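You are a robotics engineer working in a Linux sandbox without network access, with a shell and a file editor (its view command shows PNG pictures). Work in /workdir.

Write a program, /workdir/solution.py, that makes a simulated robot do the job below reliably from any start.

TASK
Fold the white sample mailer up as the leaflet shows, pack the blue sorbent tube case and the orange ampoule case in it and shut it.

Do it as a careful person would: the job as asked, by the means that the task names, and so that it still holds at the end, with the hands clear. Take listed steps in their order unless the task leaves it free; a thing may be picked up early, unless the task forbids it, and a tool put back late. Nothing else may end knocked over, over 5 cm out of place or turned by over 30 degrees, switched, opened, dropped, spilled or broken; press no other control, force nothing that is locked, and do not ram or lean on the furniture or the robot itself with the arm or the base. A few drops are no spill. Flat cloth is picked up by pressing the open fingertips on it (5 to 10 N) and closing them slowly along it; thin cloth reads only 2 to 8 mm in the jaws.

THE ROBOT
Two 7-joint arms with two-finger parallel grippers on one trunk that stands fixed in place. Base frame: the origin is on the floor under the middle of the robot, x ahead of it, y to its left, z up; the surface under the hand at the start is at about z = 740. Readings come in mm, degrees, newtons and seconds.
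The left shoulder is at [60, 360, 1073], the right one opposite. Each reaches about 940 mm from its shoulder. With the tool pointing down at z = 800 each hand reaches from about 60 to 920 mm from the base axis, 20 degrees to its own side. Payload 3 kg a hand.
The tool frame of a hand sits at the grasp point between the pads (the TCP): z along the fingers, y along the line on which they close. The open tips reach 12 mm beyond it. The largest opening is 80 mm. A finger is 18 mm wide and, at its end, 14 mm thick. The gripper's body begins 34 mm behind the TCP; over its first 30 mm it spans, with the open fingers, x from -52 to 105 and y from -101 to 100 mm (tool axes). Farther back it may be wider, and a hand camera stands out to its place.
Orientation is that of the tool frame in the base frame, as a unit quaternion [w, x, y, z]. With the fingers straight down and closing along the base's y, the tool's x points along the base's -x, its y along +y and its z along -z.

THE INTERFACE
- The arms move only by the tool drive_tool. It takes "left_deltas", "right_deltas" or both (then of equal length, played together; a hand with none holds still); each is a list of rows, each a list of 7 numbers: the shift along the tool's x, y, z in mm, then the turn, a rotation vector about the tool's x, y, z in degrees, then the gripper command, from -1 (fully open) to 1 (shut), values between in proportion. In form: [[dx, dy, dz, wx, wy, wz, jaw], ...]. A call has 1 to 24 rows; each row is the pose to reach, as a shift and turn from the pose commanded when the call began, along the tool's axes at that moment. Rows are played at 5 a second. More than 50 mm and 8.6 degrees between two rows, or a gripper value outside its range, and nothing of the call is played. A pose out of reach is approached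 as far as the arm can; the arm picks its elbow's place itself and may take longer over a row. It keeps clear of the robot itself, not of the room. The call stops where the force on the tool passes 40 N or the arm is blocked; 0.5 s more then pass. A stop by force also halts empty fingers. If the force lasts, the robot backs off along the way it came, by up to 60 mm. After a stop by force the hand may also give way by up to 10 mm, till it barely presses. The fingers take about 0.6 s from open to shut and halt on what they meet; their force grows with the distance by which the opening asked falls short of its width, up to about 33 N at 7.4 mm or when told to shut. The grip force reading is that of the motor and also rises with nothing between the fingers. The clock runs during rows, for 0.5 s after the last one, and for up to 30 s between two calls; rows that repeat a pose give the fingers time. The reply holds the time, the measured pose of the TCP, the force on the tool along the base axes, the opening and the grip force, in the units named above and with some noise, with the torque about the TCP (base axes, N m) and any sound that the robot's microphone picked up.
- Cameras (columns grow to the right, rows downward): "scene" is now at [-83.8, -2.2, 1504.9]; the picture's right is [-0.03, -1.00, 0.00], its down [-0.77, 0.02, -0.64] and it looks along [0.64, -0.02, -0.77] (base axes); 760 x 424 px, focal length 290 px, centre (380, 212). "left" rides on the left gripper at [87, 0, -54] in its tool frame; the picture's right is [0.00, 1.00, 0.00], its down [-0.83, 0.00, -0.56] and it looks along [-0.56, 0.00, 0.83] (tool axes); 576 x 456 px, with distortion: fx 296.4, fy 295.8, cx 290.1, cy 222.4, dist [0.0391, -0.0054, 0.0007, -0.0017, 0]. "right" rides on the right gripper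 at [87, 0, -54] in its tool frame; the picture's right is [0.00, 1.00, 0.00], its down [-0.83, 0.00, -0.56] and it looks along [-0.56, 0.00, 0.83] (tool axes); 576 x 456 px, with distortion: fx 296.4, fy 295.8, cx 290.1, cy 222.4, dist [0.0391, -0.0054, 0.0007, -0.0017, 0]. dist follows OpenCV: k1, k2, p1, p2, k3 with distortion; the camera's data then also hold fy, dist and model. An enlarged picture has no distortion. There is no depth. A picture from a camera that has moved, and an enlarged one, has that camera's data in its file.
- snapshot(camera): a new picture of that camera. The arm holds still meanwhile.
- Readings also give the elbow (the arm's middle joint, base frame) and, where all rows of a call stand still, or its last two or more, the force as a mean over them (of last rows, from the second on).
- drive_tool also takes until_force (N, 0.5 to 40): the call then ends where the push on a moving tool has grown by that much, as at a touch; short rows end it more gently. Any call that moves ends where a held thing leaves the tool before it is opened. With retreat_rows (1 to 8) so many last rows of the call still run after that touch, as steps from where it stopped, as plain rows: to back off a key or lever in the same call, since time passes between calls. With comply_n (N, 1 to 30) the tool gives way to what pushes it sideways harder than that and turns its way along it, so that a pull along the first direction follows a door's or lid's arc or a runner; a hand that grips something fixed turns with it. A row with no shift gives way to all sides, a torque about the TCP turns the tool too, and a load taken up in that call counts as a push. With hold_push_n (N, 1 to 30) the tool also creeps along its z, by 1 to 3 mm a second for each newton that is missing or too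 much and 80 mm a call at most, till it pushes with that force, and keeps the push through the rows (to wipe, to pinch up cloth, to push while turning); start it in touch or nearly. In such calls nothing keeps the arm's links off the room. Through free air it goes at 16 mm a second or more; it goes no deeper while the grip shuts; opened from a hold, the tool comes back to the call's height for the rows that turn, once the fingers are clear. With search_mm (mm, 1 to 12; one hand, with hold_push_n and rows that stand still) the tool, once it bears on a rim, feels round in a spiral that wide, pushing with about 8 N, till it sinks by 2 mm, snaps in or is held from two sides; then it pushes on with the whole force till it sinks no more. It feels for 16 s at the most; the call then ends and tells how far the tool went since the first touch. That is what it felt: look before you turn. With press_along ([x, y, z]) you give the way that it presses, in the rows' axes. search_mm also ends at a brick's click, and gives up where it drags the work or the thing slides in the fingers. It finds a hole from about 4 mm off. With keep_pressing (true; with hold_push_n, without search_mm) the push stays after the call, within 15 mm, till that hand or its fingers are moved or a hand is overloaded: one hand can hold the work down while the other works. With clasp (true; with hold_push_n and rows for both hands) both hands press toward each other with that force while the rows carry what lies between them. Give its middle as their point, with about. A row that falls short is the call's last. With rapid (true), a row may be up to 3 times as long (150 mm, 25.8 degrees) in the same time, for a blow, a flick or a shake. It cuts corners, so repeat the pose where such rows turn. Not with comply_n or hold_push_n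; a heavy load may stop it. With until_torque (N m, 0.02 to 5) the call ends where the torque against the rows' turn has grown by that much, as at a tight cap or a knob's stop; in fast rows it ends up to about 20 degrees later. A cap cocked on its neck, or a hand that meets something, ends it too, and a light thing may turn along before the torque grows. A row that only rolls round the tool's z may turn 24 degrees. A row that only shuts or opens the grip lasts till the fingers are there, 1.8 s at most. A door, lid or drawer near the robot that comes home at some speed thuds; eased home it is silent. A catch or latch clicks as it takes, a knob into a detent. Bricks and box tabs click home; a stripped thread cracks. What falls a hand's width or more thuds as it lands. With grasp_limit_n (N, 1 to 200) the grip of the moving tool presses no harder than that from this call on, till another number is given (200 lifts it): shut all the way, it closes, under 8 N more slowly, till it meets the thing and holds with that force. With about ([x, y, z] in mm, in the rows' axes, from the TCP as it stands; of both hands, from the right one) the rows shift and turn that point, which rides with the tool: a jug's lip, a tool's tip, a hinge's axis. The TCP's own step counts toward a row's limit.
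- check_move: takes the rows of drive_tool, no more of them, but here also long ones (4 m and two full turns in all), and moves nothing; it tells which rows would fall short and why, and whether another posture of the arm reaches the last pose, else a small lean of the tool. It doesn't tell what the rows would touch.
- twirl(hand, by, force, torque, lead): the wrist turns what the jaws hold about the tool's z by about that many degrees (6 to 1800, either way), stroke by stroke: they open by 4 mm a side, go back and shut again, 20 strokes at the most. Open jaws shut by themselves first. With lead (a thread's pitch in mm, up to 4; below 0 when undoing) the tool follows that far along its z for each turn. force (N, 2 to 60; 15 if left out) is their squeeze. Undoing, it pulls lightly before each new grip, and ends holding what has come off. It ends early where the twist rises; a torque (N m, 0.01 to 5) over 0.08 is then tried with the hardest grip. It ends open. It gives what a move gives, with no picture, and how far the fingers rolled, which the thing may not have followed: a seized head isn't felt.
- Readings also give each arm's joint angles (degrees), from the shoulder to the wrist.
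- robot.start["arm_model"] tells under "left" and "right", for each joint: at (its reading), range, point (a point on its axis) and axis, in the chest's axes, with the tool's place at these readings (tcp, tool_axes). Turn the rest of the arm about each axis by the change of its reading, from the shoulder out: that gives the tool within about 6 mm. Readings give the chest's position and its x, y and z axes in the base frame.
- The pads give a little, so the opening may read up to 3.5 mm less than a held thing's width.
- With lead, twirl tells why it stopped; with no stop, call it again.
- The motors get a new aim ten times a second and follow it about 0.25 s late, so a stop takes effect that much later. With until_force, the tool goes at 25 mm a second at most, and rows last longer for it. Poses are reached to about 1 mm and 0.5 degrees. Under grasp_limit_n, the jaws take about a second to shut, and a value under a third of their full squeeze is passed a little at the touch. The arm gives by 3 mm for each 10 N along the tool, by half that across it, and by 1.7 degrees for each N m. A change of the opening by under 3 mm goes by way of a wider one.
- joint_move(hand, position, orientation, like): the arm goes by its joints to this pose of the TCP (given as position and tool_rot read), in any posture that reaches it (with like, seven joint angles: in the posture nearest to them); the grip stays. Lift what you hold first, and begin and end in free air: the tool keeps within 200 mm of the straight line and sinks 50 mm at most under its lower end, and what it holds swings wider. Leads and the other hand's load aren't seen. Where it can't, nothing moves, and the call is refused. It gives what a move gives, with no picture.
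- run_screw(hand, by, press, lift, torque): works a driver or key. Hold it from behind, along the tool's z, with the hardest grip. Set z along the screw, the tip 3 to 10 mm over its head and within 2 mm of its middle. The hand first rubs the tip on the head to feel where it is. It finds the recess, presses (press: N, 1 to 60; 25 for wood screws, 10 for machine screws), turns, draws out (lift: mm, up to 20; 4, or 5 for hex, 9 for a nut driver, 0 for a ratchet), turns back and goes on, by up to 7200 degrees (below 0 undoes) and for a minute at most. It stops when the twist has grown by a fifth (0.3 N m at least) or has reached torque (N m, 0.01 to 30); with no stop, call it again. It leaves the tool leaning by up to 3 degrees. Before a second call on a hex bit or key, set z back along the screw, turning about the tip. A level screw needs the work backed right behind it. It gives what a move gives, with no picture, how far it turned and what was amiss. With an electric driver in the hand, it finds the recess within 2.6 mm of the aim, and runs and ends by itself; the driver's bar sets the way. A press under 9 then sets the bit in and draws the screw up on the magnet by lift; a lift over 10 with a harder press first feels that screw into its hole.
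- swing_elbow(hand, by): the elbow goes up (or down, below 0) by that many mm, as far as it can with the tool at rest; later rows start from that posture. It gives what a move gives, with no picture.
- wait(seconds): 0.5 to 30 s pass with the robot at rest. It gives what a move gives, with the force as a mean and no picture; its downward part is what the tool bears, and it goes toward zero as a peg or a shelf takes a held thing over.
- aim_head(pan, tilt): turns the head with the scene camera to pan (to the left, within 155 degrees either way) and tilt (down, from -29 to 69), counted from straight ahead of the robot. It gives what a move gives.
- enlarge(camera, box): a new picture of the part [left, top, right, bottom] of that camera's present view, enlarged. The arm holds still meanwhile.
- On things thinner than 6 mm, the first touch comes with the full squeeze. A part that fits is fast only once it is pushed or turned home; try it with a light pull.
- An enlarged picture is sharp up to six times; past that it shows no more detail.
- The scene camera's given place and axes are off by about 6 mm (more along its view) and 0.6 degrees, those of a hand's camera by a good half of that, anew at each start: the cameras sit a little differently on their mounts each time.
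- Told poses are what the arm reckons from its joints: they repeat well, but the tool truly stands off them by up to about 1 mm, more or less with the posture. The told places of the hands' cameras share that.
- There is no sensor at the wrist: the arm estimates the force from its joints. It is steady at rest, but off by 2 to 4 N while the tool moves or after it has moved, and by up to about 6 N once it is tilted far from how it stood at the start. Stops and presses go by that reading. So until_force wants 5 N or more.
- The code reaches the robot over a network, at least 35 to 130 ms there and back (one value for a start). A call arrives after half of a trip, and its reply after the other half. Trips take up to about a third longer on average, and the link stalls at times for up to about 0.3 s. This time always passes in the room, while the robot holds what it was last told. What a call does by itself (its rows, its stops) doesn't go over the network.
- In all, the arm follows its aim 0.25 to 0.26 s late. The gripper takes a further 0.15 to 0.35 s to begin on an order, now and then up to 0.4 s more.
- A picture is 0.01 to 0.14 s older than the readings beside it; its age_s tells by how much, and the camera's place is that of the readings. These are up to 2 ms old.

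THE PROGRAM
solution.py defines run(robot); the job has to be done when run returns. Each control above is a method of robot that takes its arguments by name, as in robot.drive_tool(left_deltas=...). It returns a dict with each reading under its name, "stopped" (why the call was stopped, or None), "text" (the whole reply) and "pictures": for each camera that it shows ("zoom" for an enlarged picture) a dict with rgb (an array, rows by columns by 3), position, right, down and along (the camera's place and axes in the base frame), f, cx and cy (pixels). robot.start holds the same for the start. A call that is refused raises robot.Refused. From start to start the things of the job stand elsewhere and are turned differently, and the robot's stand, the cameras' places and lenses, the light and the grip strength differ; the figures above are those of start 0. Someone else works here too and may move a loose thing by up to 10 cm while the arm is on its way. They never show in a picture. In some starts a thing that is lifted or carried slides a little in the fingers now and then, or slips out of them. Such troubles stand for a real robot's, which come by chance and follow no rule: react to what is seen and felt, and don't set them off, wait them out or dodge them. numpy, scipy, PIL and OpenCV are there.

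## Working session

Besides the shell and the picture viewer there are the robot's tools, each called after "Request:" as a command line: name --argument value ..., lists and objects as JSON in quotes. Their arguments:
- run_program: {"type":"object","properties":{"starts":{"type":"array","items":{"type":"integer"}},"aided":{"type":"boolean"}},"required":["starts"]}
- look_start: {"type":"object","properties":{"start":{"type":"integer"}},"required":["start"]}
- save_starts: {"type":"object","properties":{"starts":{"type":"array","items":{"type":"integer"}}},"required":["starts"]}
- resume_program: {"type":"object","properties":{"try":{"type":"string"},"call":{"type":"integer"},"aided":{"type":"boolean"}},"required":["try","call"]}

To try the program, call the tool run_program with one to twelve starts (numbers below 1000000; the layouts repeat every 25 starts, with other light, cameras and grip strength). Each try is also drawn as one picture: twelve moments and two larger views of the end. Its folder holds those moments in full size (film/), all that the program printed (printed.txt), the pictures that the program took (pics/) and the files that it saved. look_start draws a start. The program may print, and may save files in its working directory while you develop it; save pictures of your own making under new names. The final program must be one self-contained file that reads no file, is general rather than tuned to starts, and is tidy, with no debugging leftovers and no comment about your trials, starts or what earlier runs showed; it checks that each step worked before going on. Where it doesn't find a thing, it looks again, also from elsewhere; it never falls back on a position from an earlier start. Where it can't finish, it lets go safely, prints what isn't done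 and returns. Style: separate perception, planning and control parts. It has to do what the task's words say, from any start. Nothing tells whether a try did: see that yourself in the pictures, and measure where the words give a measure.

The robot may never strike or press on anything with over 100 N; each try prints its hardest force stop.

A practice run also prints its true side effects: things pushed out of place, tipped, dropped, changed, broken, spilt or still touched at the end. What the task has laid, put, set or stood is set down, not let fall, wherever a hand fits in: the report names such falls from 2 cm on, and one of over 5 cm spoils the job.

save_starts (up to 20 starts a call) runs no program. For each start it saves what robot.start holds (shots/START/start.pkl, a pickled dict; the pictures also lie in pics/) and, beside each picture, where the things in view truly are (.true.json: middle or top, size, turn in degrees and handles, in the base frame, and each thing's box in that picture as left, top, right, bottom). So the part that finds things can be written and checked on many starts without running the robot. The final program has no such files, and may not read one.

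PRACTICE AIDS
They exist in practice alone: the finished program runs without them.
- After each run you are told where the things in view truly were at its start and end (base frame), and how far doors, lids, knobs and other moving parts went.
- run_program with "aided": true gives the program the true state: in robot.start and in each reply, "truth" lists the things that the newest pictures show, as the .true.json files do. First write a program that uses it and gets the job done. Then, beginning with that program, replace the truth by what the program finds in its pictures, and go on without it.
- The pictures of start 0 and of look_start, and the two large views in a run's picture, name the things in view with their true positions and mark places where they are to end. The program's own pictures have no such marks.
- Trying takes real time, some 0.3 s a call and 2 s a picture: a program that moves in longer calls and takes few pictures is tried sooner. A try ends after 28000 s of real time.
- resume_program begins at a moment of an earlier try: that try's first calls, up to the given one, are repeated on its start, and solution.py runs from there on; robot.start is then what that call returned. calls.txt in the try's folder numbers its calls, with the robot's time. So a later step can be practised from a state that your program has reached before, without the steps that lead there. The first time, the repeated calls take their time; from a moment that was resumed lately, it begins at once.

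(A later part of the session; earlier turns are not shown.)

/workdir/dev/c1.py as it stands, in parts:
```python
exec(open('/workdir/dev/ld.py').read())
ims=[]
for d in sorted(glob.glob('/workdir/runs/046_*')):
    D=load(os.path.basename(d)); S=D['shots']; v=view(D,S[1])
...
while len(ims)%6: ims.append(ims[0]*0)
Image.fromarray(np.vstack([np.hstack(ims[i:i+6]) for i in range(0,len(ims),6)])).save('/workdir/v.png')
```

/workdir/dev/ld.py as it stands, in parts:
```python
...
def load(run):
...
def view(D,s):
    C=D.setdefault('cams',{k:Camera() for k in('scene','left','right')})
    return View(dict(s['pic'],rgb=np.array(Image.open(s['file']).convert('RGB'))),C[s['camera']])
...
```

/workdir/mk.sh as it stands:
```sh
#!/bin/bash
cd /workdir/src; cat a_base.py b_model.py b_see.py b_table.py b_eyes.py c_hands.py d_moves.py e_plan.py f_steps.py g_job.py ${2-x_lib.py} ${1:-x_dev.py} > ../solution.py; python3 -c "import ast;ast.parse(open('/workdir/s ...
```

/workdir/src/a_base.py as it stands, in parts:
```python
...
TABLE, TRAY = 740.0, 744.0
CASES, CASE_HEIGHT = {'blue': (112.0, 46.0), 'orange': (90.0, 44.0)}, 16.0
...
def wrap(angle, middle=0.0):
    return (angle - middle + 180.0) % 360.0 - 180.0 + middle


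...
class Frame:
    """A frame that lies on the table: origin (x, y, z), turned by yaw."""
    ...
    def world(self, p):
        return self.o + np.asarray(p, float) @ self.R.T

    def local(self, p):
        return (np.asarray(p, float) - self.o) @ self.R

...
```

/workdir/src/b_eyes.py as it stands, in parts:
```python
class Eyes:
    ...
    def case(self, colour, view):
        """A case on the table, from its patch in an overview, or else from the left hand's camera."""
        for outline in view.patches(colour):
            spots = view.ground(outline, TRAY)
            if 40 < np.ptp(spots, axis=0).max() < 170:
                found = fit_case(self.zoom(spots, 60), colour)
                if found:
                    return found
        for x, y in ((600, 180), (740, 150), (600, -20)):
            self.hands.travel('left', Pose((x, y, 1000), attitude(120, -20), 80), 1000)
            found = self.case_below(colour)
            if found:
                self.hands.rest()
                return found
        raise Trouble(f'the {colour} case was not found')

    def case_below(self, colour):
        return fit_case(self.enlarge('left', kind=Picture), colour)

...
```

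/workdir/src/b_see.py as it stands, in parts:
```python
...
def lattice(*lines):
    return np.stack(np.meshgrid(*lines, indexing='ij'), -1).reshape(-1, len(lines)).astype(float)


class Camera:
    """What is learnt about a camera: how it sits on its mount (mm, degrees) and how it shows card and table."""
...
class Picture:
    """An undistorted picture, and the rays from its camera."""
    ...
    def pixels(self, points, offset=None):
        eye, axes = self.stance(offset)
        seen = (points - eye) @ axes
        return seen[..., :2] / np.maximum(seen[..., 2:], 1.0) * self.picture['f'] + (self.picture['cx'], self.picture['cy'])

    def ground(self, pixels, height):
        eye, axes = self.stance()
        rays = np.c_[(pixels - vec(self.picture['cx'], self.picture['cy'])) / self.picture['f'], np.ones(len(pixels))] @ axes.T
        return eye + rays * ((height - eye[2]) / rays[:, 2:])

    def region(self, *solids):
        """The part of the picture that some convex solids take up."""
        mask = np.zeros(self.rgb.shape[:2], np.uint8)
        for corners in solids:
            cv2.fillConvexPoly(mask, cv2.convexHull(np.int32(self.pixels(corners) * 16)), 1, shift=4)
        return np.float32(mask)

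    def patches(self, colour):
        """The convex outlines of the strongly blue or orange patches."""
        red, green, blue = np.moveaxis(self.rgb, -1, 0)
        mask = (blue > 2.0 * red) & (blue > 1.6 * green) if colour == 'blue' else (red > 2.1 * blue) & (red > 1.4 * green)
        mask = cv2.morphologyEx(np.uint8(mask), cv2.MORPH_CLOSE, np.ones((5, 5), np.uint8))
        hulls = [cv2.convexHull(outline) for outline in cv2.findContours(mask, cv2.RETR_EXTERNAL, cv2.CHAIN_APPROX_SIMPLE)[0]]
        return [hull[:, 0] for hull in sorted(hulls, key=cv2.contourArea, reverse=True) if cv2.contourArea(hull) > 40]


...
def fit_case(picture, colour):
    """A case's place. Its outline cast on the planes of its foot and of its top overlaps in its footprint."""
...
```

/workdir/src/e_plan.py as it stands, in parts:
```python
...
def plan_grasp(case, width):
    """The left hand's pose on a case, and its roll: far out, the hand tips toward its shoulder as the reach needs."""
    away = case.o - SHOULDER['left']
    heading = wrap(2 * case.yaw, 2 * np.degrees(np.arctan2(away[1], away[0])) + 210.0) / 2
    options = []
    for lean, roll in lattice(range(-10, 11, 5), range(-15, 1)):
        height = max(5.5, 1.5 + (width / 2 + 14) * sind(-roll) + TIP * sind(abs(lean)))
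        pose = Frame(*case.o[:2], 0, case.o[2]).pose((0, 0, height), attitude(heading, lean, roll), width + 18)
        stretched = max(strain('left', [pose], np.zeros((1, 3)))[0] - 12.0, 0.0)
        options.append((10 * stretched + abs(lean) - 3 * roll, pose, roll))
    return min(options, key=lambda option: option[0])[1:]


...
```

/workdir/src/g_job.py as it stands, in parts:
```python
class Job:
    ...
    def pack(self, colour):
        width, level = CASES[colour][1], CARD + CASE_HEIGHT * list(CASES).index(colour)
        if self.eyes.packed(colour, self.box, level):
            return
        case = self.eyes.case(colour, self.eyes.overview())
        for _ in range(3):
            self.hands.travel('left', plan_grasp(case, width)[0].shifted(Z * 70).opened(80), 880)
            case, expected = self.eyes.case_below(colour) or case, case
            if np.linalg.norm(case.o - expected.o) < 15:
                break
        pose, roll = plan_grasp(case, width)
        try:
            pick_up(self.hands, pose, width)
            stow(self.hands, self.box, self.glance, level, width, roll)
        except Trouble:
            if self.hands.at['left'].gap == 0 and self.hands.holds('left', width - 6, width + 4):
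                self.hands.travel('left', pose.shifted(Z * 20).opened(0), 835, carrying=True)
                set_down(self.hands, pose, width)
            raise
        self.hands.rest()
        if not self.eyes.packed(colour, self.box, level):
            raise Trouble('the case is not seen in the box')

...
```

Request:
run_program --starts '[2,7,18,31,63]' --aided true

```text
start 2: the program ran to its end; ended at 95 s after 63 calls; force stops 0; side effects: none; picture: runs/050_start2/film.png
truly, at the start (base frame, mm): white sample mailer middle [743.0, -148.0, 741.0], turned 135.0 degrees; blue sorbent tube case middle [854.0, 158.0, 752.0], turned -109.0 degrees; white sample mailer inside top [740.0, -151.0, 743.0], turned 135.0 degrees; orange ampoule case middle [774.0, 186.0, 752.0], turned -109.0 degrees; white sample mailer right lid wing middle [553.0, -193.0, 741.0], turned to 0.0 degrees (shut 90.0, open 0.0); white sample mailer right back ear middle [605.0, -127.0, 741.0], turned to 0.0 degrees (shut 90.0, open 0.0); white sample mailer tuck flap middle [572.0, -321.0, 741.0], turned to -0.0 degrees (shut 90.0, open 0.0); white sample mailer lid middle [627.0, -266.0, 741.0], turned to -0.0 degrees (shut 90.0, open 0.0); white sample mailer back wall middle [684.0, -208.0, 741.0], turned to -0.0 degrees (shut 90.0, open 0.0); white sample mailer right outer wall middle [656.0, -62.0, 741.0], turned to -0.0 degrees (shut 90.0, open 0.0); white sample mailer right wall top middle [632.0, -38.0, 741.0], turned to 0.0 degrees (shut 90.0, open 0.0); white sample mailer right inner wall middle [609.0, -16.0, 741.0], turned to 0.0 degrees (shut 90.0, open 0.0); white sample mailer left lid wing middle [700.0, -339.0, 741.0], turned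 to 0.0 degrees (shut 90.0, open 0.0); white sample mailer left back ear middle [766.0, -286.0, 741.0], turned to 0.0 degrees (shut 90.0, open 0.0); grey post tray middle [814.0, 172.0, 744.0], turned -109.0 degrees; white sample mailer right front ear middle [720.0, -10.0, 741.0], turned to -0.0 degrees (shut 90.0, open 0.0)
truly, at the end (base frame, mm): white sample mailer middle [743.0, -148.0, 741.0], turned 135.0 degrees; blue sorbent tube case middle [853.0, 159.0, 752.0], turned -110.0 degrees; white sample mailer inside top [740.0, -151.0, 743.0], turned 135.0 degrees; orange ampoule case middle [774.0, 186.0, 752.0], turned -110.0 degrees; white sample mailer tuck flap middle [572.0, -321.0, 741.0], turned to -0.0 degrees (shut 90.0, open 0.0); white sample mailer lid middle [627.0, -266.0, 741.0], turned to -0.0 degrees (shut 90.0, open 0.0); white sample mailer left lid wing middle [700.0, -339.0, 741.0], turned to 0.0 degrees (shut 90.0, open 0.0); white sample mailer right lid wing middle [553.0, -193.0, 741.0], turned to 0.0 degrees (shut 90.0, open 0.0)
truly, parts that move: white sample mailer right lid wing turns from 90 (shut) to 0 (open) degrees: 0 at the start, 0 to 0 on the way, 0 at the end; white sample mailer right back ear turns from 90 (shut) to 0 (open) degrees: 0 at the start, 0 to 0 on the way, 0 at the end; white sample mailer tuck flap turns from 90 (shut) to 0 (open) degrees: -0 at the start, -0 to -0 on the way, -0 at the end; white sample mailer lid turns from 90 (shut) to 0 (open) degrees: -0 at the start, -0 to -0 on the way, -0 at the end; white sample mailer back wall turns from 90 (shut) to 0 (open) degrees: -0 at the start, -0 to -0 on the way, -0 at the end; white sample mailer right outer wall turns from 90 (shut) to 0 (open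) degrees: -0 at the start, -0 to -0 on the way, -0 at the end; white sample mailer right wall top turns from 90 (shut) to 0 (open) degrees: 0 at the start, 0 to 0 on the way, 0 at the end; white sample mailer right inner wall turns from 90 (shut) to 0 (open) degrees: 0 at the start, 0 to 0 on the way, 0 at the end
[24] below blue none
[34] below blue none

start 7: the program ran to its end; ended at 75 s after 58 calls; force stops 0; side effects: none; picture: runs/050_start7/film.png
truly, at the start (base frame, mm): white sample mailer middle [647.0, -219.0, 741.0], turned -127.0 degrees; blue sorbent tube case middle [854.0, 98.0, 752.0], turned -101.0 degrees; white sample mailer inside top [651.0, -222.0, 743.0], turned -127.0 degrees; orange ampoule case middle [771.0, 114.0, 752.0], turned -101.0 degrees; white sample mailer right inner wall middle [534.0, -369.0, 741.0], turned to 0.0 degrees (shut 90.0, open 0.0); white sample mailer right wall top middle [553.0, -344.0, 741.0], turned to 0.0 degrees (shut 90.0, open 0.0); white sample mailer right front ear middle [513.0, -260.0, 741.0], turned to -0.0 degrees (shut 90.0, open 0.0); white sample mailer right outer wall middle [573.0, -317.0, 741.0], turned to -0.0 degrees (shut 90.0, open 0.0); white sample mailer right back ear middle [644.0, -360.0, 741.0], turned to 0.0 degrees (shut 90.0, open 0.0); white sample mailer front wall middle [581.0, -169.0, 741.0], turned to 0.0 degrees (shut 90.0, open 0.0); white sample mailer back wall middle [714.0, -270.0, 741.0], turned to -0.0 degrees (shut 90.0, open 0.0); grey post tray middle [812.0, 106.0, 744.0], turned -101.0 degrees; white sample mailer right lid wing middle [717.0, -402.0, 741.0], turned to 0.0 degrees (shut 90.0, open 0.0); white sample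 mailer lid middle [779.0, -319.0, 741.0], turned to -0.0 degrees (shut 90.0, open 0.0); white sample mailer left front ear middle [651.0, -79.0, 741.0], turned to -0.0 degrees (shut 90.0, open 0.0); white sample mailer left outer wall middle [722.0, -121.0, 741.0], turned to -0.0 degrees (shut 90.0, open 0.0)
truly, at the end (base frame, mm): white sample mailer middle [647.0, -219.0, 741.0], turned -127.0 degrees; blue sorbent tube case middle [853.0, 98.0, 752.0], turned -101.0 degrees; white sample mailer inside top [651.0, -222.0, 743.0], turned -127.0 degrees; orange ampoule case middle [772.0, 114.0, 752.0], turned -101.0 degrees; white sample mailer right inner wall middle [534.0, -369.0, 741.0], turned to 0.0 degrees (shut 90.0, open 0.0); white sample mailer right wall top middle [553.0, -344.0, 741.0], turned to 0.0 degrees (shut 90.0, open 0.0); white sample mailer right outer wall middle [573.0, -317.0, 741.0], turned to -0.0 degrees (shut 90.0, open 0.0); white sample mailer right front ear middle [513.0, -260.0, 741.0], turned to -0.0 degrees (shut 90.0, open 0.0); white sample mailer right back ear middle [644.0, -360.0, 741.0], turned to 0.0 degrees (shut 90.0, open 0.0); white sample mailer right lid wing middle [717.0, -402.0, 741.0], turned to 0.0 degrees (shut 90.0, open 0.0)
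truly, parts that move: white sample mailer right inner wall turns from 90 (shut) to 0 (open) degrees: 0 at the start, 0 to 0 on the way, 0 at the end; white sample mailer right wall top turns from 90 (shut) to 0 (open) degrees: 0 at the start, 0 to 0 on the way, 0 at the end; white sample mailer right front ear turns from 90 (shut) to 0 (open) degrees: -0 at the start, -0 to -0 on the way, -0 at the end; white sample mailer right outer wall turns from 90 (shut) to 0 (open) degrees: -0 at the start, -0 to -0 on the way, -0 at the end; white sample mailer right back ear turns from 90 (shut) to 0 (open) degrees: 0 at the start, 0 to 0 on the way, 0 at the end; white sample mailer front wall turns from 90 (shut) to 0 (open) degrees: 0 at the start, 0 to 0 on the way, 0 at the end; white sample mailer back wall turns from 90 (shut) to 0 (open) degrees: -0 at the start, -0 to -0 on the way, -0 at the end; white sample mailer right lid wing turns from 90 (shut) to 0 (open) degrees: 0 at the start, 0 to 0 on the way, 0 at the end

start 18: the program ran to its end; ended at 70 s after 50 calls; force stops 0; side effects: none; picture: runs/050_start18/film.png
truly, at the start (base frame, mm): white sample mailer middle [619.0, -254.0, 741.0], turned -34.0 degrees; blue sorbent tube case middle [744.0, 225.0, 752.0], turned -34.0 degrees; white sample mailer inside top [621.0, -251.0, 743.0], turned -34.0 degrees; orange ampoule case middle [696.0, 156.0, 752.0], turned -34.0 degrees; white sample mailer left front ear middle [479.0, -260.0, 741.0], turned to -0.0 degrees (shut 90.0, open 0.0); white sample mailer left outer wall middle [517.0, -186.0, 741.0], turned to -0.0 degrees (shut 90.0, open 0.0); white sample mailer left wall top middle [490.0, -168.0, 741.0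], turned to 0.0 degrees (shut 90.0, open 0.0); white sample mailer left inner wall middle [463.0, -150.0, 741.0], turned to 0.0 degrees (shut 90.0, open 0.0); grey post tray middle [720.0, 191.0, 744.0], turned -34.0 degrees; white sample mailer front wall middle [573.0, -324.0, 741.0], turned to 0.0 degrees (shut 90.0, open 0.0); white sample mailer left back ear middle [570.0, -123.0, 741.0], turned to 0.0 degrees (shut 90.0, open 0.0); white sample mailer left lid wing middle [625.0, -59.0, 741.0], turned to 0.0 degrees (shut 90.0, open 0.0); white sample mailer back wall middle [666.0, -185.0, 741.0], turned to -0.0 degrees (shut 90.0, open 0.0); white sample mailer tuck flap middle [755.0, -52.0, 741.0], turned to -0.0 degrees (shut 90.0, open 0.0); white sample mailer right front ear middle [668.0, -386.0, 741.0], turned to -0.0 degrees (shut 90.0, open 0.0); white sample mailer lid middle [711.0, -117.0, 741.0], turned to -0.0 degrees (shut 90.0, open 0.0)
truly, at the end (base frame, mm): white sample mailer middle [619.0, -254.0, 741.0], turned -34.0 degrees; blue sorbent tube case middle [746.0, 231.0, 752.0], turned -33.0 degrees; white sample mailer inside top [621.0, -251.0, 743.0], turned -34.0 degrees; orange ampoule case middle [700.0, 161.0, 752.0], turned -34.0 degrees; white sample mailer front wall middle [573.0, -324.0, 741.0], turned to 0.0 degrees (shut 90.0, open 0.0); white sample mailer left front ear middle [479.0, -260.0, 741.0], turned to -0.0 degrees (shut 90.0, open 0.0); white sample mailer right front ear middle [668.0, -386.0, 741.0], turned to -0.0 degrees (shut 90.0, open 0.0); white sample mailer left outer wall middle [517.0, -186.0, 741.0], turned to -0.0 degrees (shut 90.0, open 0.0); white sample mailer left wall top middle [490.0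, -168.0, 741.0], turned to 0.0 degrees (shut 90.0, open 0.0); grey post tray middle [720.0, 191.0, 744.0], turned -34.0 degrees; white sample mailer right outer wall middle [721.0, -323.0, 741.0], turned to -0.0 degrees (shut 90.0, open 0.0); white sample mailer left inner wall middle [463.0, -150.0, 741.0], turned to 0.0 degrees (shut 90.0, open 0.0)
truly, parts that move: white sample mailer left front ear turns from 90 (shut) to 0 (open) degrees: -0 at the start, -0 to -0 on the way, -0 at the end; white sample mailer left outer wall turns from 90 (shut) to 0 (open) degrees: -0 at the start, -0 to -0 on the way, -0 at the end; white sample mailer left wall top turns from 90 (shut) to 0 (open) degrees: 0 at the start, 0 to 0 on the way, 0 at the end; white sample mailer left inner wall turns from 90 (shut) to 0 (open) degrees: 0 at the start, 0 to 0 on the way, 0 at the end; white sample mailer front wall turns from 90 (shut) to 0 (open) degrees: 0 at the start, 0 to 0 on the way, 0 at the end; white sample mailer left back ear turns from 90 (shut) to 0 (open) degrees: 0 at the start, 0 to 0 on the way, 0 at the end; white sample mailer left lid wing turns from 90 (shut) to 0 (open) degrees: 0 at the start, 0 to 0 on the way, 0 at the end; white sample mailer back wall turns from 90 (shut) to 0 (open) degrees: -0 at the start, -0 to -0 on the way, -0 at the end

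start 31: the program ran to its end; ended at 88 s after 63 calls; force stops 0; side effects: none; picture: runs/050_start31/film.png
truly, at the start (base frame, mm): white sample mailer middle [611.0, -169.0, 741.0], turned -94.0 degrees; blue sorbent tube case middle [616.0, 188.0, 752.0], turned -2.0 degrees; white sample mailer inside top [615.0, -169.0, 743.0], turned -94.0 degrees; orange ampoule case middle [613.0, 104.0, 752.0], turned -2.0 degrees; grey post tray middle [614.0, 146.0, 744.0], turned -2.0 degrees; white sample mailer right outer wall middle [603.0, -292.0, 741.0], turned to -0.0 degrees (shut 90.0, open 0.0); white sample mailer right front ear middle [521.0, -277.0, 741.0], turned to -0.0 degrees (shut 90.0, open 0.0); white sample mailer front wall middle [528.0, -163.0, 741.0], turned to 0.0 degrees (shut 90.0, open 0.0); white sample mailer right wall top middle [600.0, -324.0, 741.0], turned to 0.0 degrees (shut 90.0, open 0.0); white sample mailer right back ear middle [685.0, -288.0, 741.0], turned to 0.0 degrees (shut 90.0, open 0.0); white sample mailer right inner wall middle [598.0, -357.0, 741.0], turned to 0.0 degrees (shut 90.0, open 0.0); white sample mailer back wall middle [694.0, -174.0, 741.0], turned to -0.0 degrees (shut 90.0, open 0.0); white sample mailer left inner wall middle [623.0, 19.0, 741.0], turned to 0.0 degrees (shut 90.0, open 0.0); white sample mailer left front ear middle [536.0, -50.0, 741.0], turned to -0.0 degrees (shut 90.0, open 0.0); white sample mailer left outer wall middle [619.0, -46.0, 741.0], turned to -0.0 degrees (shut 90.0, open 0.0); white sample mailer left wall top middle [621.0, -13.0, 741.0], turned to 0.0 degrees (shut 90.0, open 0.0)
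truly, at the end (base frame, mm): white sample mailer middle [611.0, -169.0, 741.0], turned -94.0 degrees; blue sorbent tube case middle [616.0, 188.0, 752.0], turned -3.0 degrees; white sample mailer inside top [615.0, -169.0, 743.0], turned -94.0 degrees; orange ampoule case middle [613.0, 104.0, 752.0], turned -2.0 degrees; white sample mailer right inner wall middle [598.0, -357.0, 741.0], turned to 0.0 degrees (shut 90.0, open 0.0); white sample mailer right front ear middle [521.0, -277.0, 741.0], turned to -0.0 degrees (shut 90.0, open 0.0); white sample mailer right wall top middle [600.0, -324.0, 741.0], turned to 0.0 degrees (shut 90.0, open 0.0); white sample mailer right outer wall middle [603.0, -292.0, 741.0], turned to -0.0 degrees (shut 90.0, open 0.0); grey post tray middle [614.0, 146.0, 744.0], turned -2.0 degrees; white sample mailer right back ear middle [685.0, -288.0, 741.0], turned to 0.0 degrees (shut 90.0, open 0.0); white sample mailer front wall middle [528.0, -163.0, 741.0], turned to 0.0 degrees (shut 90.0, open 0.0)
truly, parts that move: white sample mailer right outer wall turns from 90 (shut) to 0 (open) degrees: -0 at the start, -0 to -0 on the way, -0 at the end; white sample mailer right front ear turns from 90 (shut) to 0 (open) degrees: -0 at the start, -0 to -0 on the way, -0 at the end; white sample mailer front wall turns from 90 (shut) to 0 (open) degrees: 0 at the start, 0 to 0 on the way, 0 at the end; white sample mailer right wall top turns from 90 (shut) to 0 (open) degrees: 0 at the start, 0 to 0 on the way, 0 at the end; white sample mailer right back ear turns from 90 (shut) to 0 (open) degrees: 0 at the start, 0 to 0 on the way, 0 at the end; white sample mailer right inner wall turns from 90 (shut) to 0 (open) degrees: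 0 at the start, 0 to 0 on the way, 0 at the end; white sample mailer back wall turns from 90 (shut) to 0 (open) degrees: -0 at the start, -0 to -0 on the way, -0 at the end; white sample mailer left inner wall turns from 90 (shut) to 0 (open) degrees: 0 at the start, 0 to 0 on the way, 0 at the end

start 63: the program ran to its end; ended at 92 s after 61 calls; force stops 0; side effects: none; picture: runs/050_start63/film.png
truly, at the start (base frame, mm): white sample mailer middle [537.0, -208.0, 741.0], turned -105.0 degrees; blue sorbent tube case middle [835.0, 170.0, 752.0], turned -98.0 degrees; white sample mailer inside top [541.0, -209.0, 743.0], turned -105.0 degrees; orange ampoule case middle [752.0, 182.0, 752.0], turned -98.0 degrees; white sample mailer right back ear middle [587.0, -339.0, 741.0], turned to 0.0 degrees (shut 90.0, open 0.0); white sample mailer right outer wall middle [506.0, -327.0, 741.0], turned to -0.0 degrees (shut 90.0, open 0.0); white sample mailer right wall top middle [497.0, -359.0, 741.0], turned to 0.0 degrees (shut 90.0, open 0.0); white sample mailer right lid wing middle [671.0, -350.0, 741.0], turned to 0.0 degrees (shut 90.0, open 0.0); white sample mailer right inner wall middle [489.0, -390.0, 741.0], turned to 0.0 degrees (shut 90.0, open 0.0); white sample mailer back wall middle [618.0, -229.0, 741.0], turned to -0.0 degrees (shut 90.0, open 0.0); white sample mailer lid middle [697.0, -250.0, 741.0], turned to -0.0 degrees (shut 90.0, open 0.0); white sample mailer right front ear middle [428.0, -297.0, 741.0], turned to -0.0 degrees (shut 90.0, open 0.0); grey post tray middle [794.0, 176.0, 744.0], turned -98.0 degrees; white sample mailer tuck flap middle [772.0, -270.0, 741.0], turned to -0.0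 degrees (shut 90.0, open 0.0); white sample mailer front wall middle [456.0, -187.0, 741.0], turned to 0.0 degrees (shut 90.0, open 0.0); white sample mailer left back ear middle [645.0, -119.0, 741.0], turned to 0.0 degrees (shut 90.0, open 0.0)
truly, at the end (base frame, mm): white sample mailer middle [537.0, -208.0, 741.0], turned -105.0 degrees; blue sorbent tube case middle [835.0, 170.0, 752.0], turned -98.0 degrees; white sample mailer inside top [541.0, -209.0, 743.0], turned -105.0 degrees; orange ampoule case middle [752.0, 182.0, 752.0], turned -98.0 degrees; white sample mailer right inner wall middle [489.0, -390.0, 741.0], turned to 0.0 degrees (shut 90.0, open 0.0); white sample mailer right wall top middle [497.0, -359.0, 741.0], turned to 0.0 degrees (shut 90.0, open 0.0); white sample mailer right outer wall middle [506.0, -327.0, 741.0], turned to -0.0 degrees (shut 90.0, open 0.0); white sample mailer right front ear middle [428.0, -297.0, 741.0], turned to -0.0 degrees (shut 90.0, open 0.0); white sample mailer right back ear middle [587.0, -339.0, 741.0], turned to 0.0 degrees (shut 90.0, open 0.0); white sample mailer right lid wing middle [671.0, -350.0, 741.0], turned to 0.0 degrees (shut 90.0, open 0.0); white sample mailer front wall middle [456.0, -187.0, 741.0], turned to 0.0 degrees (shut 90.0, open 0.0); white sample mailer back wall middle [618.0, -229.0, 741.0], turned to -0.0 degrees (shut 90.0, open 0.0)
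truly, parts that move: white sample mailer right back ear turns from 90 (shut) to 0 (open) degrees: 0 at the start, 0 to 0 on the way, 0 at the end; white sample mailer right outer wall turns from 90 (shut) to 0 (open) degrees: -0 at the start, -0 to -0 on the way, -0 at the end; white sample mailer right wall top turns from 90 (shut) to 0 (open) degrees: 0 at the start, 0 to 0 on the way, 0 at the end; white sample mailer right lid wing turns from 90 (shut) to 0 (open) degrees: 0 at the start, 0 to 0 on the way, 0 at the end; white sample mailer right inner wall turns from 90 (shut) to 0 (open) degrees: 0 at the start, 0 to 0 on the way, 0 at the end; white sample mailer back wall turns from 90 (shut) to 0 (open) degrees: -0 at the start, -0 to -0 on the way, -0 at the end; white sample mailer lid turns from 90 (shut) to 0 (open) degrees: -0 at the start, -0 to -0 on the way, -0 at the end; white sample mailer right front ear turns from 90 (shut) to 0 (open) degrees: -0 at the start, -0 to -0 on the way, -0 at the end
[22] below blue none
[33] below blue none
```

```bash
cd /workdir && for s in 2 7 18 31 63; do echo == $s; cut -c1-150 runs/050_start$s/notes.txt; done; ls runs/050_start2/pics | tr '\n' ' '
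```

```text
== 2
[7] mailer moved [-1.  -2.5 -0.1] err [-5.2 -9.4  0.1] agree [0.59, 0.01]
[19] cal moved [ 3.6  6.5 -0.1] err [-0.6 -0.4  0.1] agree [0.59, 0.01]
[20] mailer moved [-0.7  0.4 -0.1] err [-1.3  0.  -0. ] agree [0.81, 0.01]
[24] below blue none
[26] below blue [854.4 159.2  70.4] err [-1.3 -0. ] -0.6
[27] case blue [854.4 159.2  70.4] err [-1.3 -0. ] -0.6
[29] case orange [776.2 185.6  70.5] err [-0.4  2.2] -0.5
[34] below blue none
[36] below blue [854.4 159.2  70.2] err [-1.3  0. ] -0.8
[37] case blue [854.4 159.2  70.2] err [-1.3  0. ] -0.8
[39] below blue [853.7 160.5  70.5] err [-2.3 -1. ] -0.5
[44] held roll -8.0 gap 46.1 [-2.3 -0.6 10.6] tilt 0 F3
[52] case orange [776.3 185.7  70.4] err [-0.5  2.3] -0.6
[54] below orange [774.5 188.1  70.3] err [-2.2 -0.2] -0.7
[59] held roll 0.0 gap 43.0 [-1.5  0.3  9.1] tilt 0 F3
== 7
[6] mailer moved [ 0.9 -1.6 -0.3] err [ 1.6 10.4 -0.3] agree [0.81, 0.01]
[18] cal moved [ -0.1 -10.7  -0.2] err [ 0.6  1.4 -0.3] agree [0.81, 0.01]
[19] mailer moved [0.3 0.  0. ] err [ 0.9  1.4 -0.3] agree [0.82, 0.01]
[21] case blue [852.4  94.8  79.2] err [ 3.5 -1. ] 0.2
[26] case orange [770.3 110.6  79.2] err [3.5 0. ] 0.2
[29] case blue [852.3  94.8  79.2] err [ 3.5 -1. ] 0.2
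[31] below blue [854.7 101.9  79.2] err [-4.  -0.1] 0.2
[36] held roll -13.0 gap 46.2 [-5.5 -0.4 14.4] tilt 0 F3
[47] case orange [770.8 110.6  79.1] err [ 3.6 -0.5] 0.1
[49] below orange [772.5 118.4  78.9] err [-4.5 -0.4] -0.1
[54] held roll 0.0 gap 43.3 [-4.4 -0.3  9.5] tilt 0 F3
== 18
[7] mailer moved [-1.3 -1.3 -0.3] err [ 1.  -8.9  0.1] agree [0.86, 0.01]
[18] cal moved [-2.1  7.9  0. ] err [0.2 0.3 0.4] agree [0.86, 0.01]
[19] mailer moved [-0.1 -0.   0. ] err [0.  0.3 0.4] agree [0.82, 0.01]
[21] case blue [739.3 223.1 146.1] err [-2.8 -4.2] 0.1
[22] case orange [692.6 154.  146. ] err [-1.6 -3.6] -0.0
[25] case blue [739.3 223.1 146.1] err [-2.9 -4.2] 0.1
[27] below blue [746.1 231.1 146. ] err [-1.7  6.2] -0.0
[32] held roll 0.0 gap 45.5 [-0.4 -0.1  9. ] tilt 0 F4
[39] case orange [692.6 153.9 146. ] err [-1.7 -3.6] 0.0
[41] below orange [699.  161.6 145.9] err [-0.6  6.3] -0.1
[46] held roll 0.0 gap 43.4 [-0.9  0.   9.8] tilt 0 F4
== 31
[7] mailer moved [ 0.9 -1.6  0.1] err [-8.2 -0.3  0.5] agree [0.9, 0.01]
[19] cal moved [ 8.  -1.3 -0.2] err [-1.   0.   0.3] agree [0.9, 0.01]
[20] mailer moved [0.  0.1 0. ] err [-1.   0.1  0.3] agree [0.92, 0.01]
[22] case blue [615.3 187.3 178. ] err [-0.7 -0.8] 0.0
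[27] case orange [611.8 103.7 177.8] err [-1.2 -0.4] -0.2
[30] case blue [615.3 187.3 178. ] err [-0.7 -0.7] 0.0
[33] below blue [616.4 187.6 177.5] err [ 0.4 -0.4] -0.5
[38] held roll 0.0 gap 45.1 [ 0.5 -0.   8.8] tilt 0 F3
[50] case orange [611.8 103.7 177.8] err [-1.2 -0.3] -0.2
[53] below orange [613.5 103.6 177.6] err [ 0.5 -0.4] -0.4
[58] held roll 0.0 gap 42.9 [-0.2 -0.2  9.2] tilt 0 F3
== 63
[6] mailer moved [ 1.5 -1.8 -0.1] err [ 1.9  8.8 -0.4] agree [0.73, 0.01]
[17] cal moved [ -1.5 -10.6   0. ] err [-1.2  0.  -0.2] agree [0.73, 0.01]
[18] mailer moved [0.6 0.2 0. ] err [-0.6  0.3 -0.2] agree [0.9, 0.01]
[22] below blue none
[24] below blue [835.1 172.7  81.5] err [-2.7 -0.3] -0.5
[25] case blue [835.1 172.7  81.5] err [-2.7 -0.3] -0.5
[28] case orange [753.1 181.9  81.9] err [-0.1  1.1] -0.1
[33] below blue none
[35] below blue [835.8 172.7  81.5] err [-2.8  0.4] -0.5
[36] case blue [835.8 172.7  81.5] err [-2.8  0.4] -0.5
[38] below blue [836.  172.1  81.3] err [-2.2  0.7] -0.7
[43] held roll -2.0 gap 45.5 [-1.9 -0.4  8.5] tilt 0 F3
[50] case orange [753.2 181.9  81.8] err [-0.1  1.2] -0.2
[52] below orange [753.4 184.6  81.7] err [-2.8  1. ] -0.3
[57] held roll 0.0 gap 43.2 [-2.1 -0.1  8.9] tilt 0 F3
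000_left.json 000_left.png 000_right.json 000_right.png 000_scene.json 000_scene.png 006_scene.json 006_scene.png 007_zoom.json 007_zoom.png 008_zoom.json 008_zoom.png 012_zoom.json 012_zoom.png 016_zoom.json 016_zoom.png 019_zoom.json 019_zoom.png 023_zoom.json 023_zoom.png 024_zoom.json 024_zoom.png 025_zoom.json 025_zoom.png 026_zoom.json 026_zoom.png 029_zoom.json 029_zoom.png 031_zoom.json 031_zoom.png 034_zoom.json 034_zoom.png 035_zoom.json 035_zoom.png 036_zoom.json 036_zoom.png 037_zoom.json 037_zoom.png 038_zoom.json 038_zoom.png 040_zoom.json 040_zoom.png 043_zoom.json 043_zoom.png 047_zoom.json 047_zoom.png 053_zoom.json 053_zoom.png 060_zoom.json 060_zoom.png 061_zoom.json 061_zoom.png 062_zoom.json 062_zoom.png 063_zoom.json 063_zoom.png 065_zoom.json 065_zoom.png 072_zoom.json 072_zoom.png 
```

```bash
cd /workdir && cat > dev/c2.py <<'E'
exec(open('/workdir/dev/ld.py').read())
ims=[]
for run,n in (('050_start2',22),('050_start63',20),('050_start18',21),('050_start2',39)):
    D=load(run); s=[s for s in D['shots'] if s['n']==n][0]; C=Camera(); C.offset=D['offset'] if s['camera']=='scene' else np.zeros(6)
    v=Picture(dict(s['pic'],rgb=np.array(Image.open(s['file']).convert('RGB'))),C); im=v.picture['rgb'].copy()
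    for c in CASES:
        cv2.polylines(im,[np.int32(h) for h in v.patches(c)],True,(0,255,0),1)
    print(im.shape,v.picture['f']); P=np.zeros((456,760,3),np.uint8); P[:im.shape[0],:im.shape[1]]=im[:456,:760]; ims.append(P)
Image.fromarray(np.vstack([np.hstack(ims[:2]),np.hstack(ims[2:])])).save('/workdir/v.png')
E
python3 dev/c2.py
```

```text
(424, 760, 3) 3555.6
(424, 760, 3) 3519.3
(424, 760, 3) 2551.8
(454, 576, 3) 300.8
```

View /workdir/v.png

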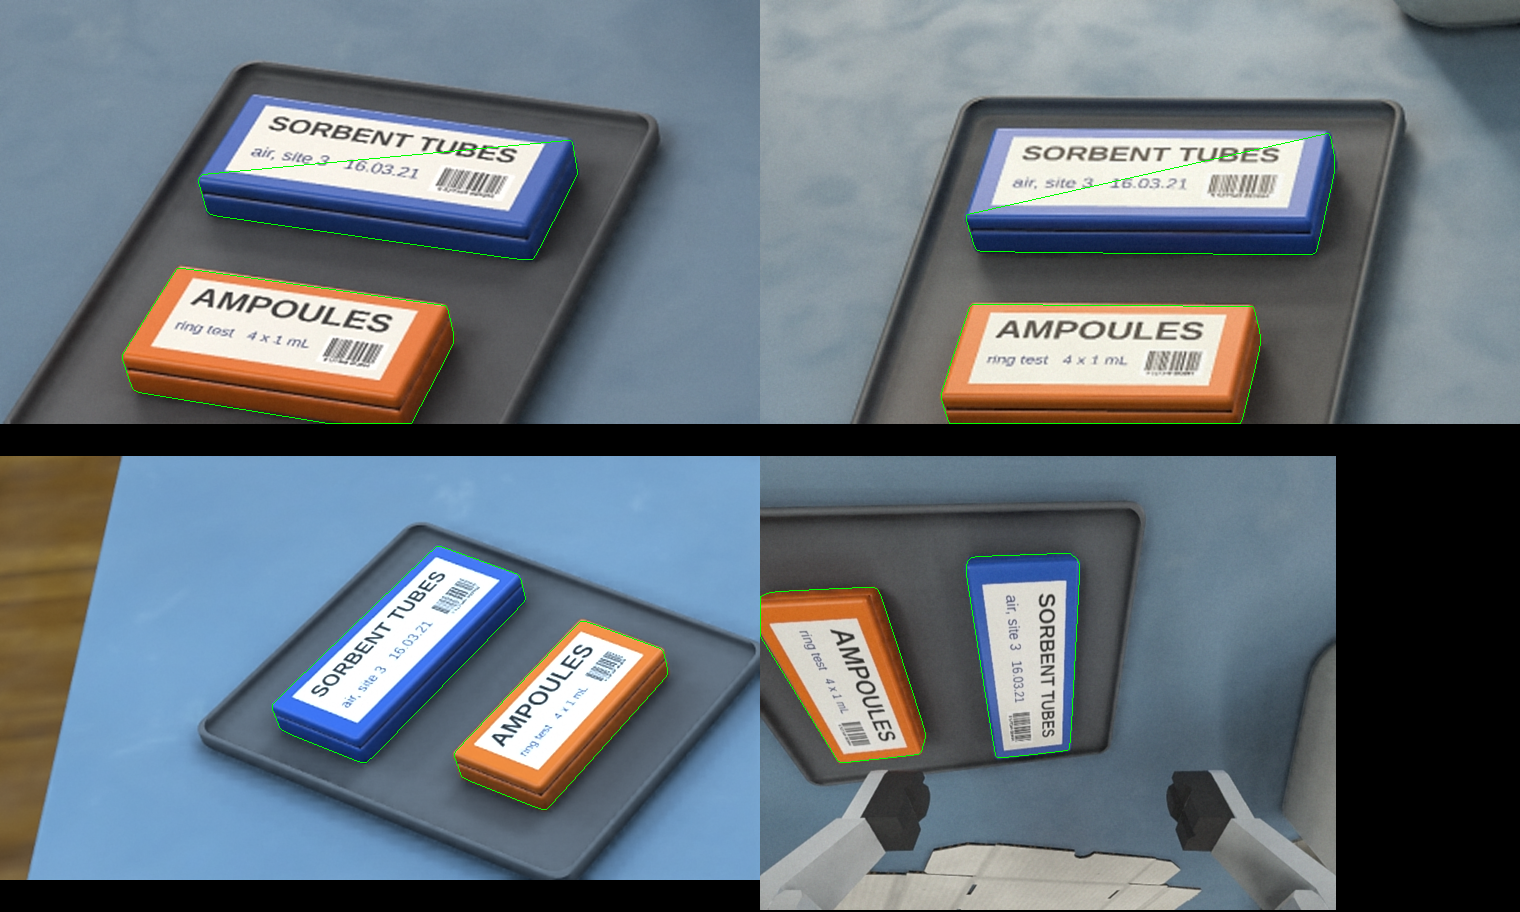

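```bash
cd /workdir && python3 - <<'E'
def sub(f,a,b):
    s=open(f).read(); assert s.count(a)==1,(f,a,s.count(a)); open(f,'w').write(s.replace(a,b))
sub('src/b_see.py','''        mask = (blue > 2.0 * red) & (blue > 1.6 * green) if colour == 'blue' else (red > 2.1 * blue) & (red > 1.4 * green)
''','''        if colour == 'blue':
            mask = (blue > 1.25 * red) & (blue + red - 2 * green > 0.13 * blue + 6)
        else:
            mask = (red > 1.6 * blue) & (red > 1.27 * green)
''')
sub('src/g_job.py','''            case, expected = self.eyes.case_below(colour) or case, case
            if np.linalg.norm(case.o - expected.o) < 15:
                break
''','''            seen = self.eyes.case_below(colour) or case
            if np.linalg.norm(seen.o - case.o) < 18 and abs(wrap(2 * (seen.yaw - case.yaw))) < 8:
                case = Frame(*(case.o + seen.o)[:2] / 2, seen.yaw, TRAY)
                break
            case = seen
''')
sub('src/e_plan.py','width + 18)','width + 20)')
E
cat > dev/c3.py <<'E'
exec(open('/workdir/dev/ld.py').read())
for d in sorted(glob.glob('/workdir/runs/050_*')+glob.glob('/workdir/runs/046_*')):
    D=load(os.path.basename(d)); out=[]; ov=set()
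    for s in D['shots'][6:]:
        C=Camera(); C.offset=D['offset'] if s['camera']=='scene' else np.zeros(6)
        v=Picture(dict(s['pic'],rgb=np.array(Image.open(s['file']).convert('RGB'))),C)
        for c in CASES:
            t=[t for k,t in s['truth'].items() if k.startswith(c)]
            if not t or t[0]['centre'][2]>753: continue
            T=Frame(*t[0]['centre'][:2],t[0]['yaw'],744); px=v.pixels(T.world(lattice([-56,56],[-23,23],[0,16])))
            if px.min()<2 or (px>np.array(v.rgb.shape[1::-1])-3).any(): continue
            if v.picture['f']<700 and s['camera']=='scene':
                P=[v.ground(o,TRAY) for o in v.patches(c)]; P=[p for p in P if 40<np.ptp(p,axis=0).max()<170]; ov.add((c[0],len(P),int(np.argmin([np.linalg.norm(p.mean(0)-T.o) for p in P])) if P else None))
            elif v.picture['f']>2000 or s['camera']=='left':
                f=fit_case(v,c); out.append(f"{s['camera'][0]}{s['n']}{c[0]}"+(str(T.local(f.o)[:2].round().astype(int)) if f else 'NONE'))
    print(d[-12:],sorted(ov),' '.join(out).replace('[ ','[')[:330])
E
python3 dev/c3.py
```

```text
s/046_start0 [('b', 1, 0), ('o', 7, 1)] 
s/046_start1 [('b', 1, 0), ('o', 8, 1)] 
/046_start11 [('b', 1, 0), ('o', 8, 2)] 
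/046_start13 [('b', 1, 0), ('o', 8, 5)] 
/046_start16 [('b', 1, 0), ('o', 6, 1)] 
s/046_start2 [('b', 1, 0), ('o', 6, 3)] 
/046_start21 [('b', 1, 0), ('o', 8, 3)] 
/046_start24 [('b', 1, 0), ('o', 7, 2)] 
s/046_start3 [('b', 1, 0), ('o', 7, 1)] 
s/046_start6 [('b', 1, 0), ('o', 6, 2), ('o', 7, 2)] 
s/046_start7 [('b', 1, 0), ('o', 5, 2), ('o', 6, 3)] 
s/046_start9 [('b', 1, 0), ('o', 7, 2)] 
/050_start18 [('b', 1, 0), ('o', 6, 0), ('o', 7, 0)] s21b[-3 -4] s21o[-1 -3] s22o[-2 -4] s25b[-3 -4] s25o[-2 -3] l27b[0 6] l27o[0 4] s39o[-2 -4] l41b[1 10] l41o[0 6]
s/050_start2 [('b', 1, 0), ('o', 6, 3)] s22b[0 2] l24bNONE l24o[-1  2] l26b[-1  0] l26o[-2  0] s29o[0 2] s32b[0 2] l34bNONE l34o[-1  2] l36b[-1  0] l36o[-2  0] l39b[-2 -1] s52o[0 2] l54b[-1  2] l54o[-2  0]
/050_start31 [('b', 1, 0), ('o', 4, 2), ('o', 5, 2)] s27b[0 -1] s27o[-1  0] l33b[0 0] l33o[0 -1] s50b[0 -2] s50o[-1  0] l53b[1 -1] l53o[1 0]
/050_start63 [('b', 1, 0), ('o', 6, 1), ('o', 7, 1)] s20b[0 2] l22bNONE l22o[-3  2] l24b[-3  1] l24o[-3 -1] s28o[0 2] s31b[0 2] l33bNONE l33o[-3  2] l35b[-3  1] l35o[-3  0] l38b[-1  1] l38o[-2 -2] s50o[0 2] l52b[-2  3] l52o[-3  1]
s/050_start7 [('b', 1, 0), ('o', 5, 2), ('o', 6, 3)] s21b[3 -1] s26o[4 0] s29b[3 -1] l31b[-4  0] s47o[4 0] l49b[-4 -3] l49o[-4  0]
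```

```bash
cd /workdir && python3 - <<'E'
def sub(f,a,b):
    s=open(f).read(); assert s.count(a)==1,(f,a,s.count(a)); open(f,'w').write(s.replace(a,b))
sub('src/b_eyes.py','''            if 40 < np.ptp(spots, axis=0).max() < 170:
''','''            label = np.average(view.card, weights=view.region(spots) + 1e-9)
            if 40 < np.ptp(spots, axis=0).max() < 170 and label > 0.08:
''')
E
cat > dev/c4.py <<'E'
exec(open('/workdir/dev/ld.py').read())
for d in sorted(glob.glob('/workdir/runs/050_*')+glob.glob('/workdir/runs/046_*'))[::2]:
    D=load(os.path.basename(d)); view(D,D['shots'][1]); s=[s for s in D['shots'][6:] if s['pic']['f']<700 and s['camera']=='scene'][0]; v=view(D,s)
    print(d[-8:],[[round(float(np.average(v.card,weights=v.region(v.ground(o,TRAY))+1e-9)),2) for o in v.patches(c) if 40<np.ptp(v.ground(o,TRAY),axis=0).max()<170] for c in CASES])
E
python3 dev/c4.py; ./mk.sh
```

```text
6_start0 [[0.46], [0.0, 0.42, 0.0, 0.04, 0.0, 0.0, 0.0]]
_start11 [[0.48], [0.0, 0.0, 0.43, 0.0, 0.0, 0.0, 0.0, 0.0, 0.0]]
_start16 [[0.46], [0.0, 0.39, 0.0, 0.0, 0.0, 0.0]]
_start21 [[0.4], [0.01, 0.0, 0.0, 0.38, 0.0, 0.0, 0.0, 0.0]]
6_start3 [[0.45], [0.0, 0.43, 0.0, 0.15, 0.0, 0.0, 0.0, 0.0]]
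6_start7 [[0.43], [0.0, 0.0, 0.36, 0.0, 0.0]]
_start18 [[0.46], [0.48, 0.0, 0.0, 0.0, 0.0, 0.0, 0.0]]
_start31 [[0.5], [0.0, 0.0, 0.46, 0.0]]
0_start7 [[0.44], [0.0, 0.0, 0.01, 0.37, 0.0, 0.0]]
```

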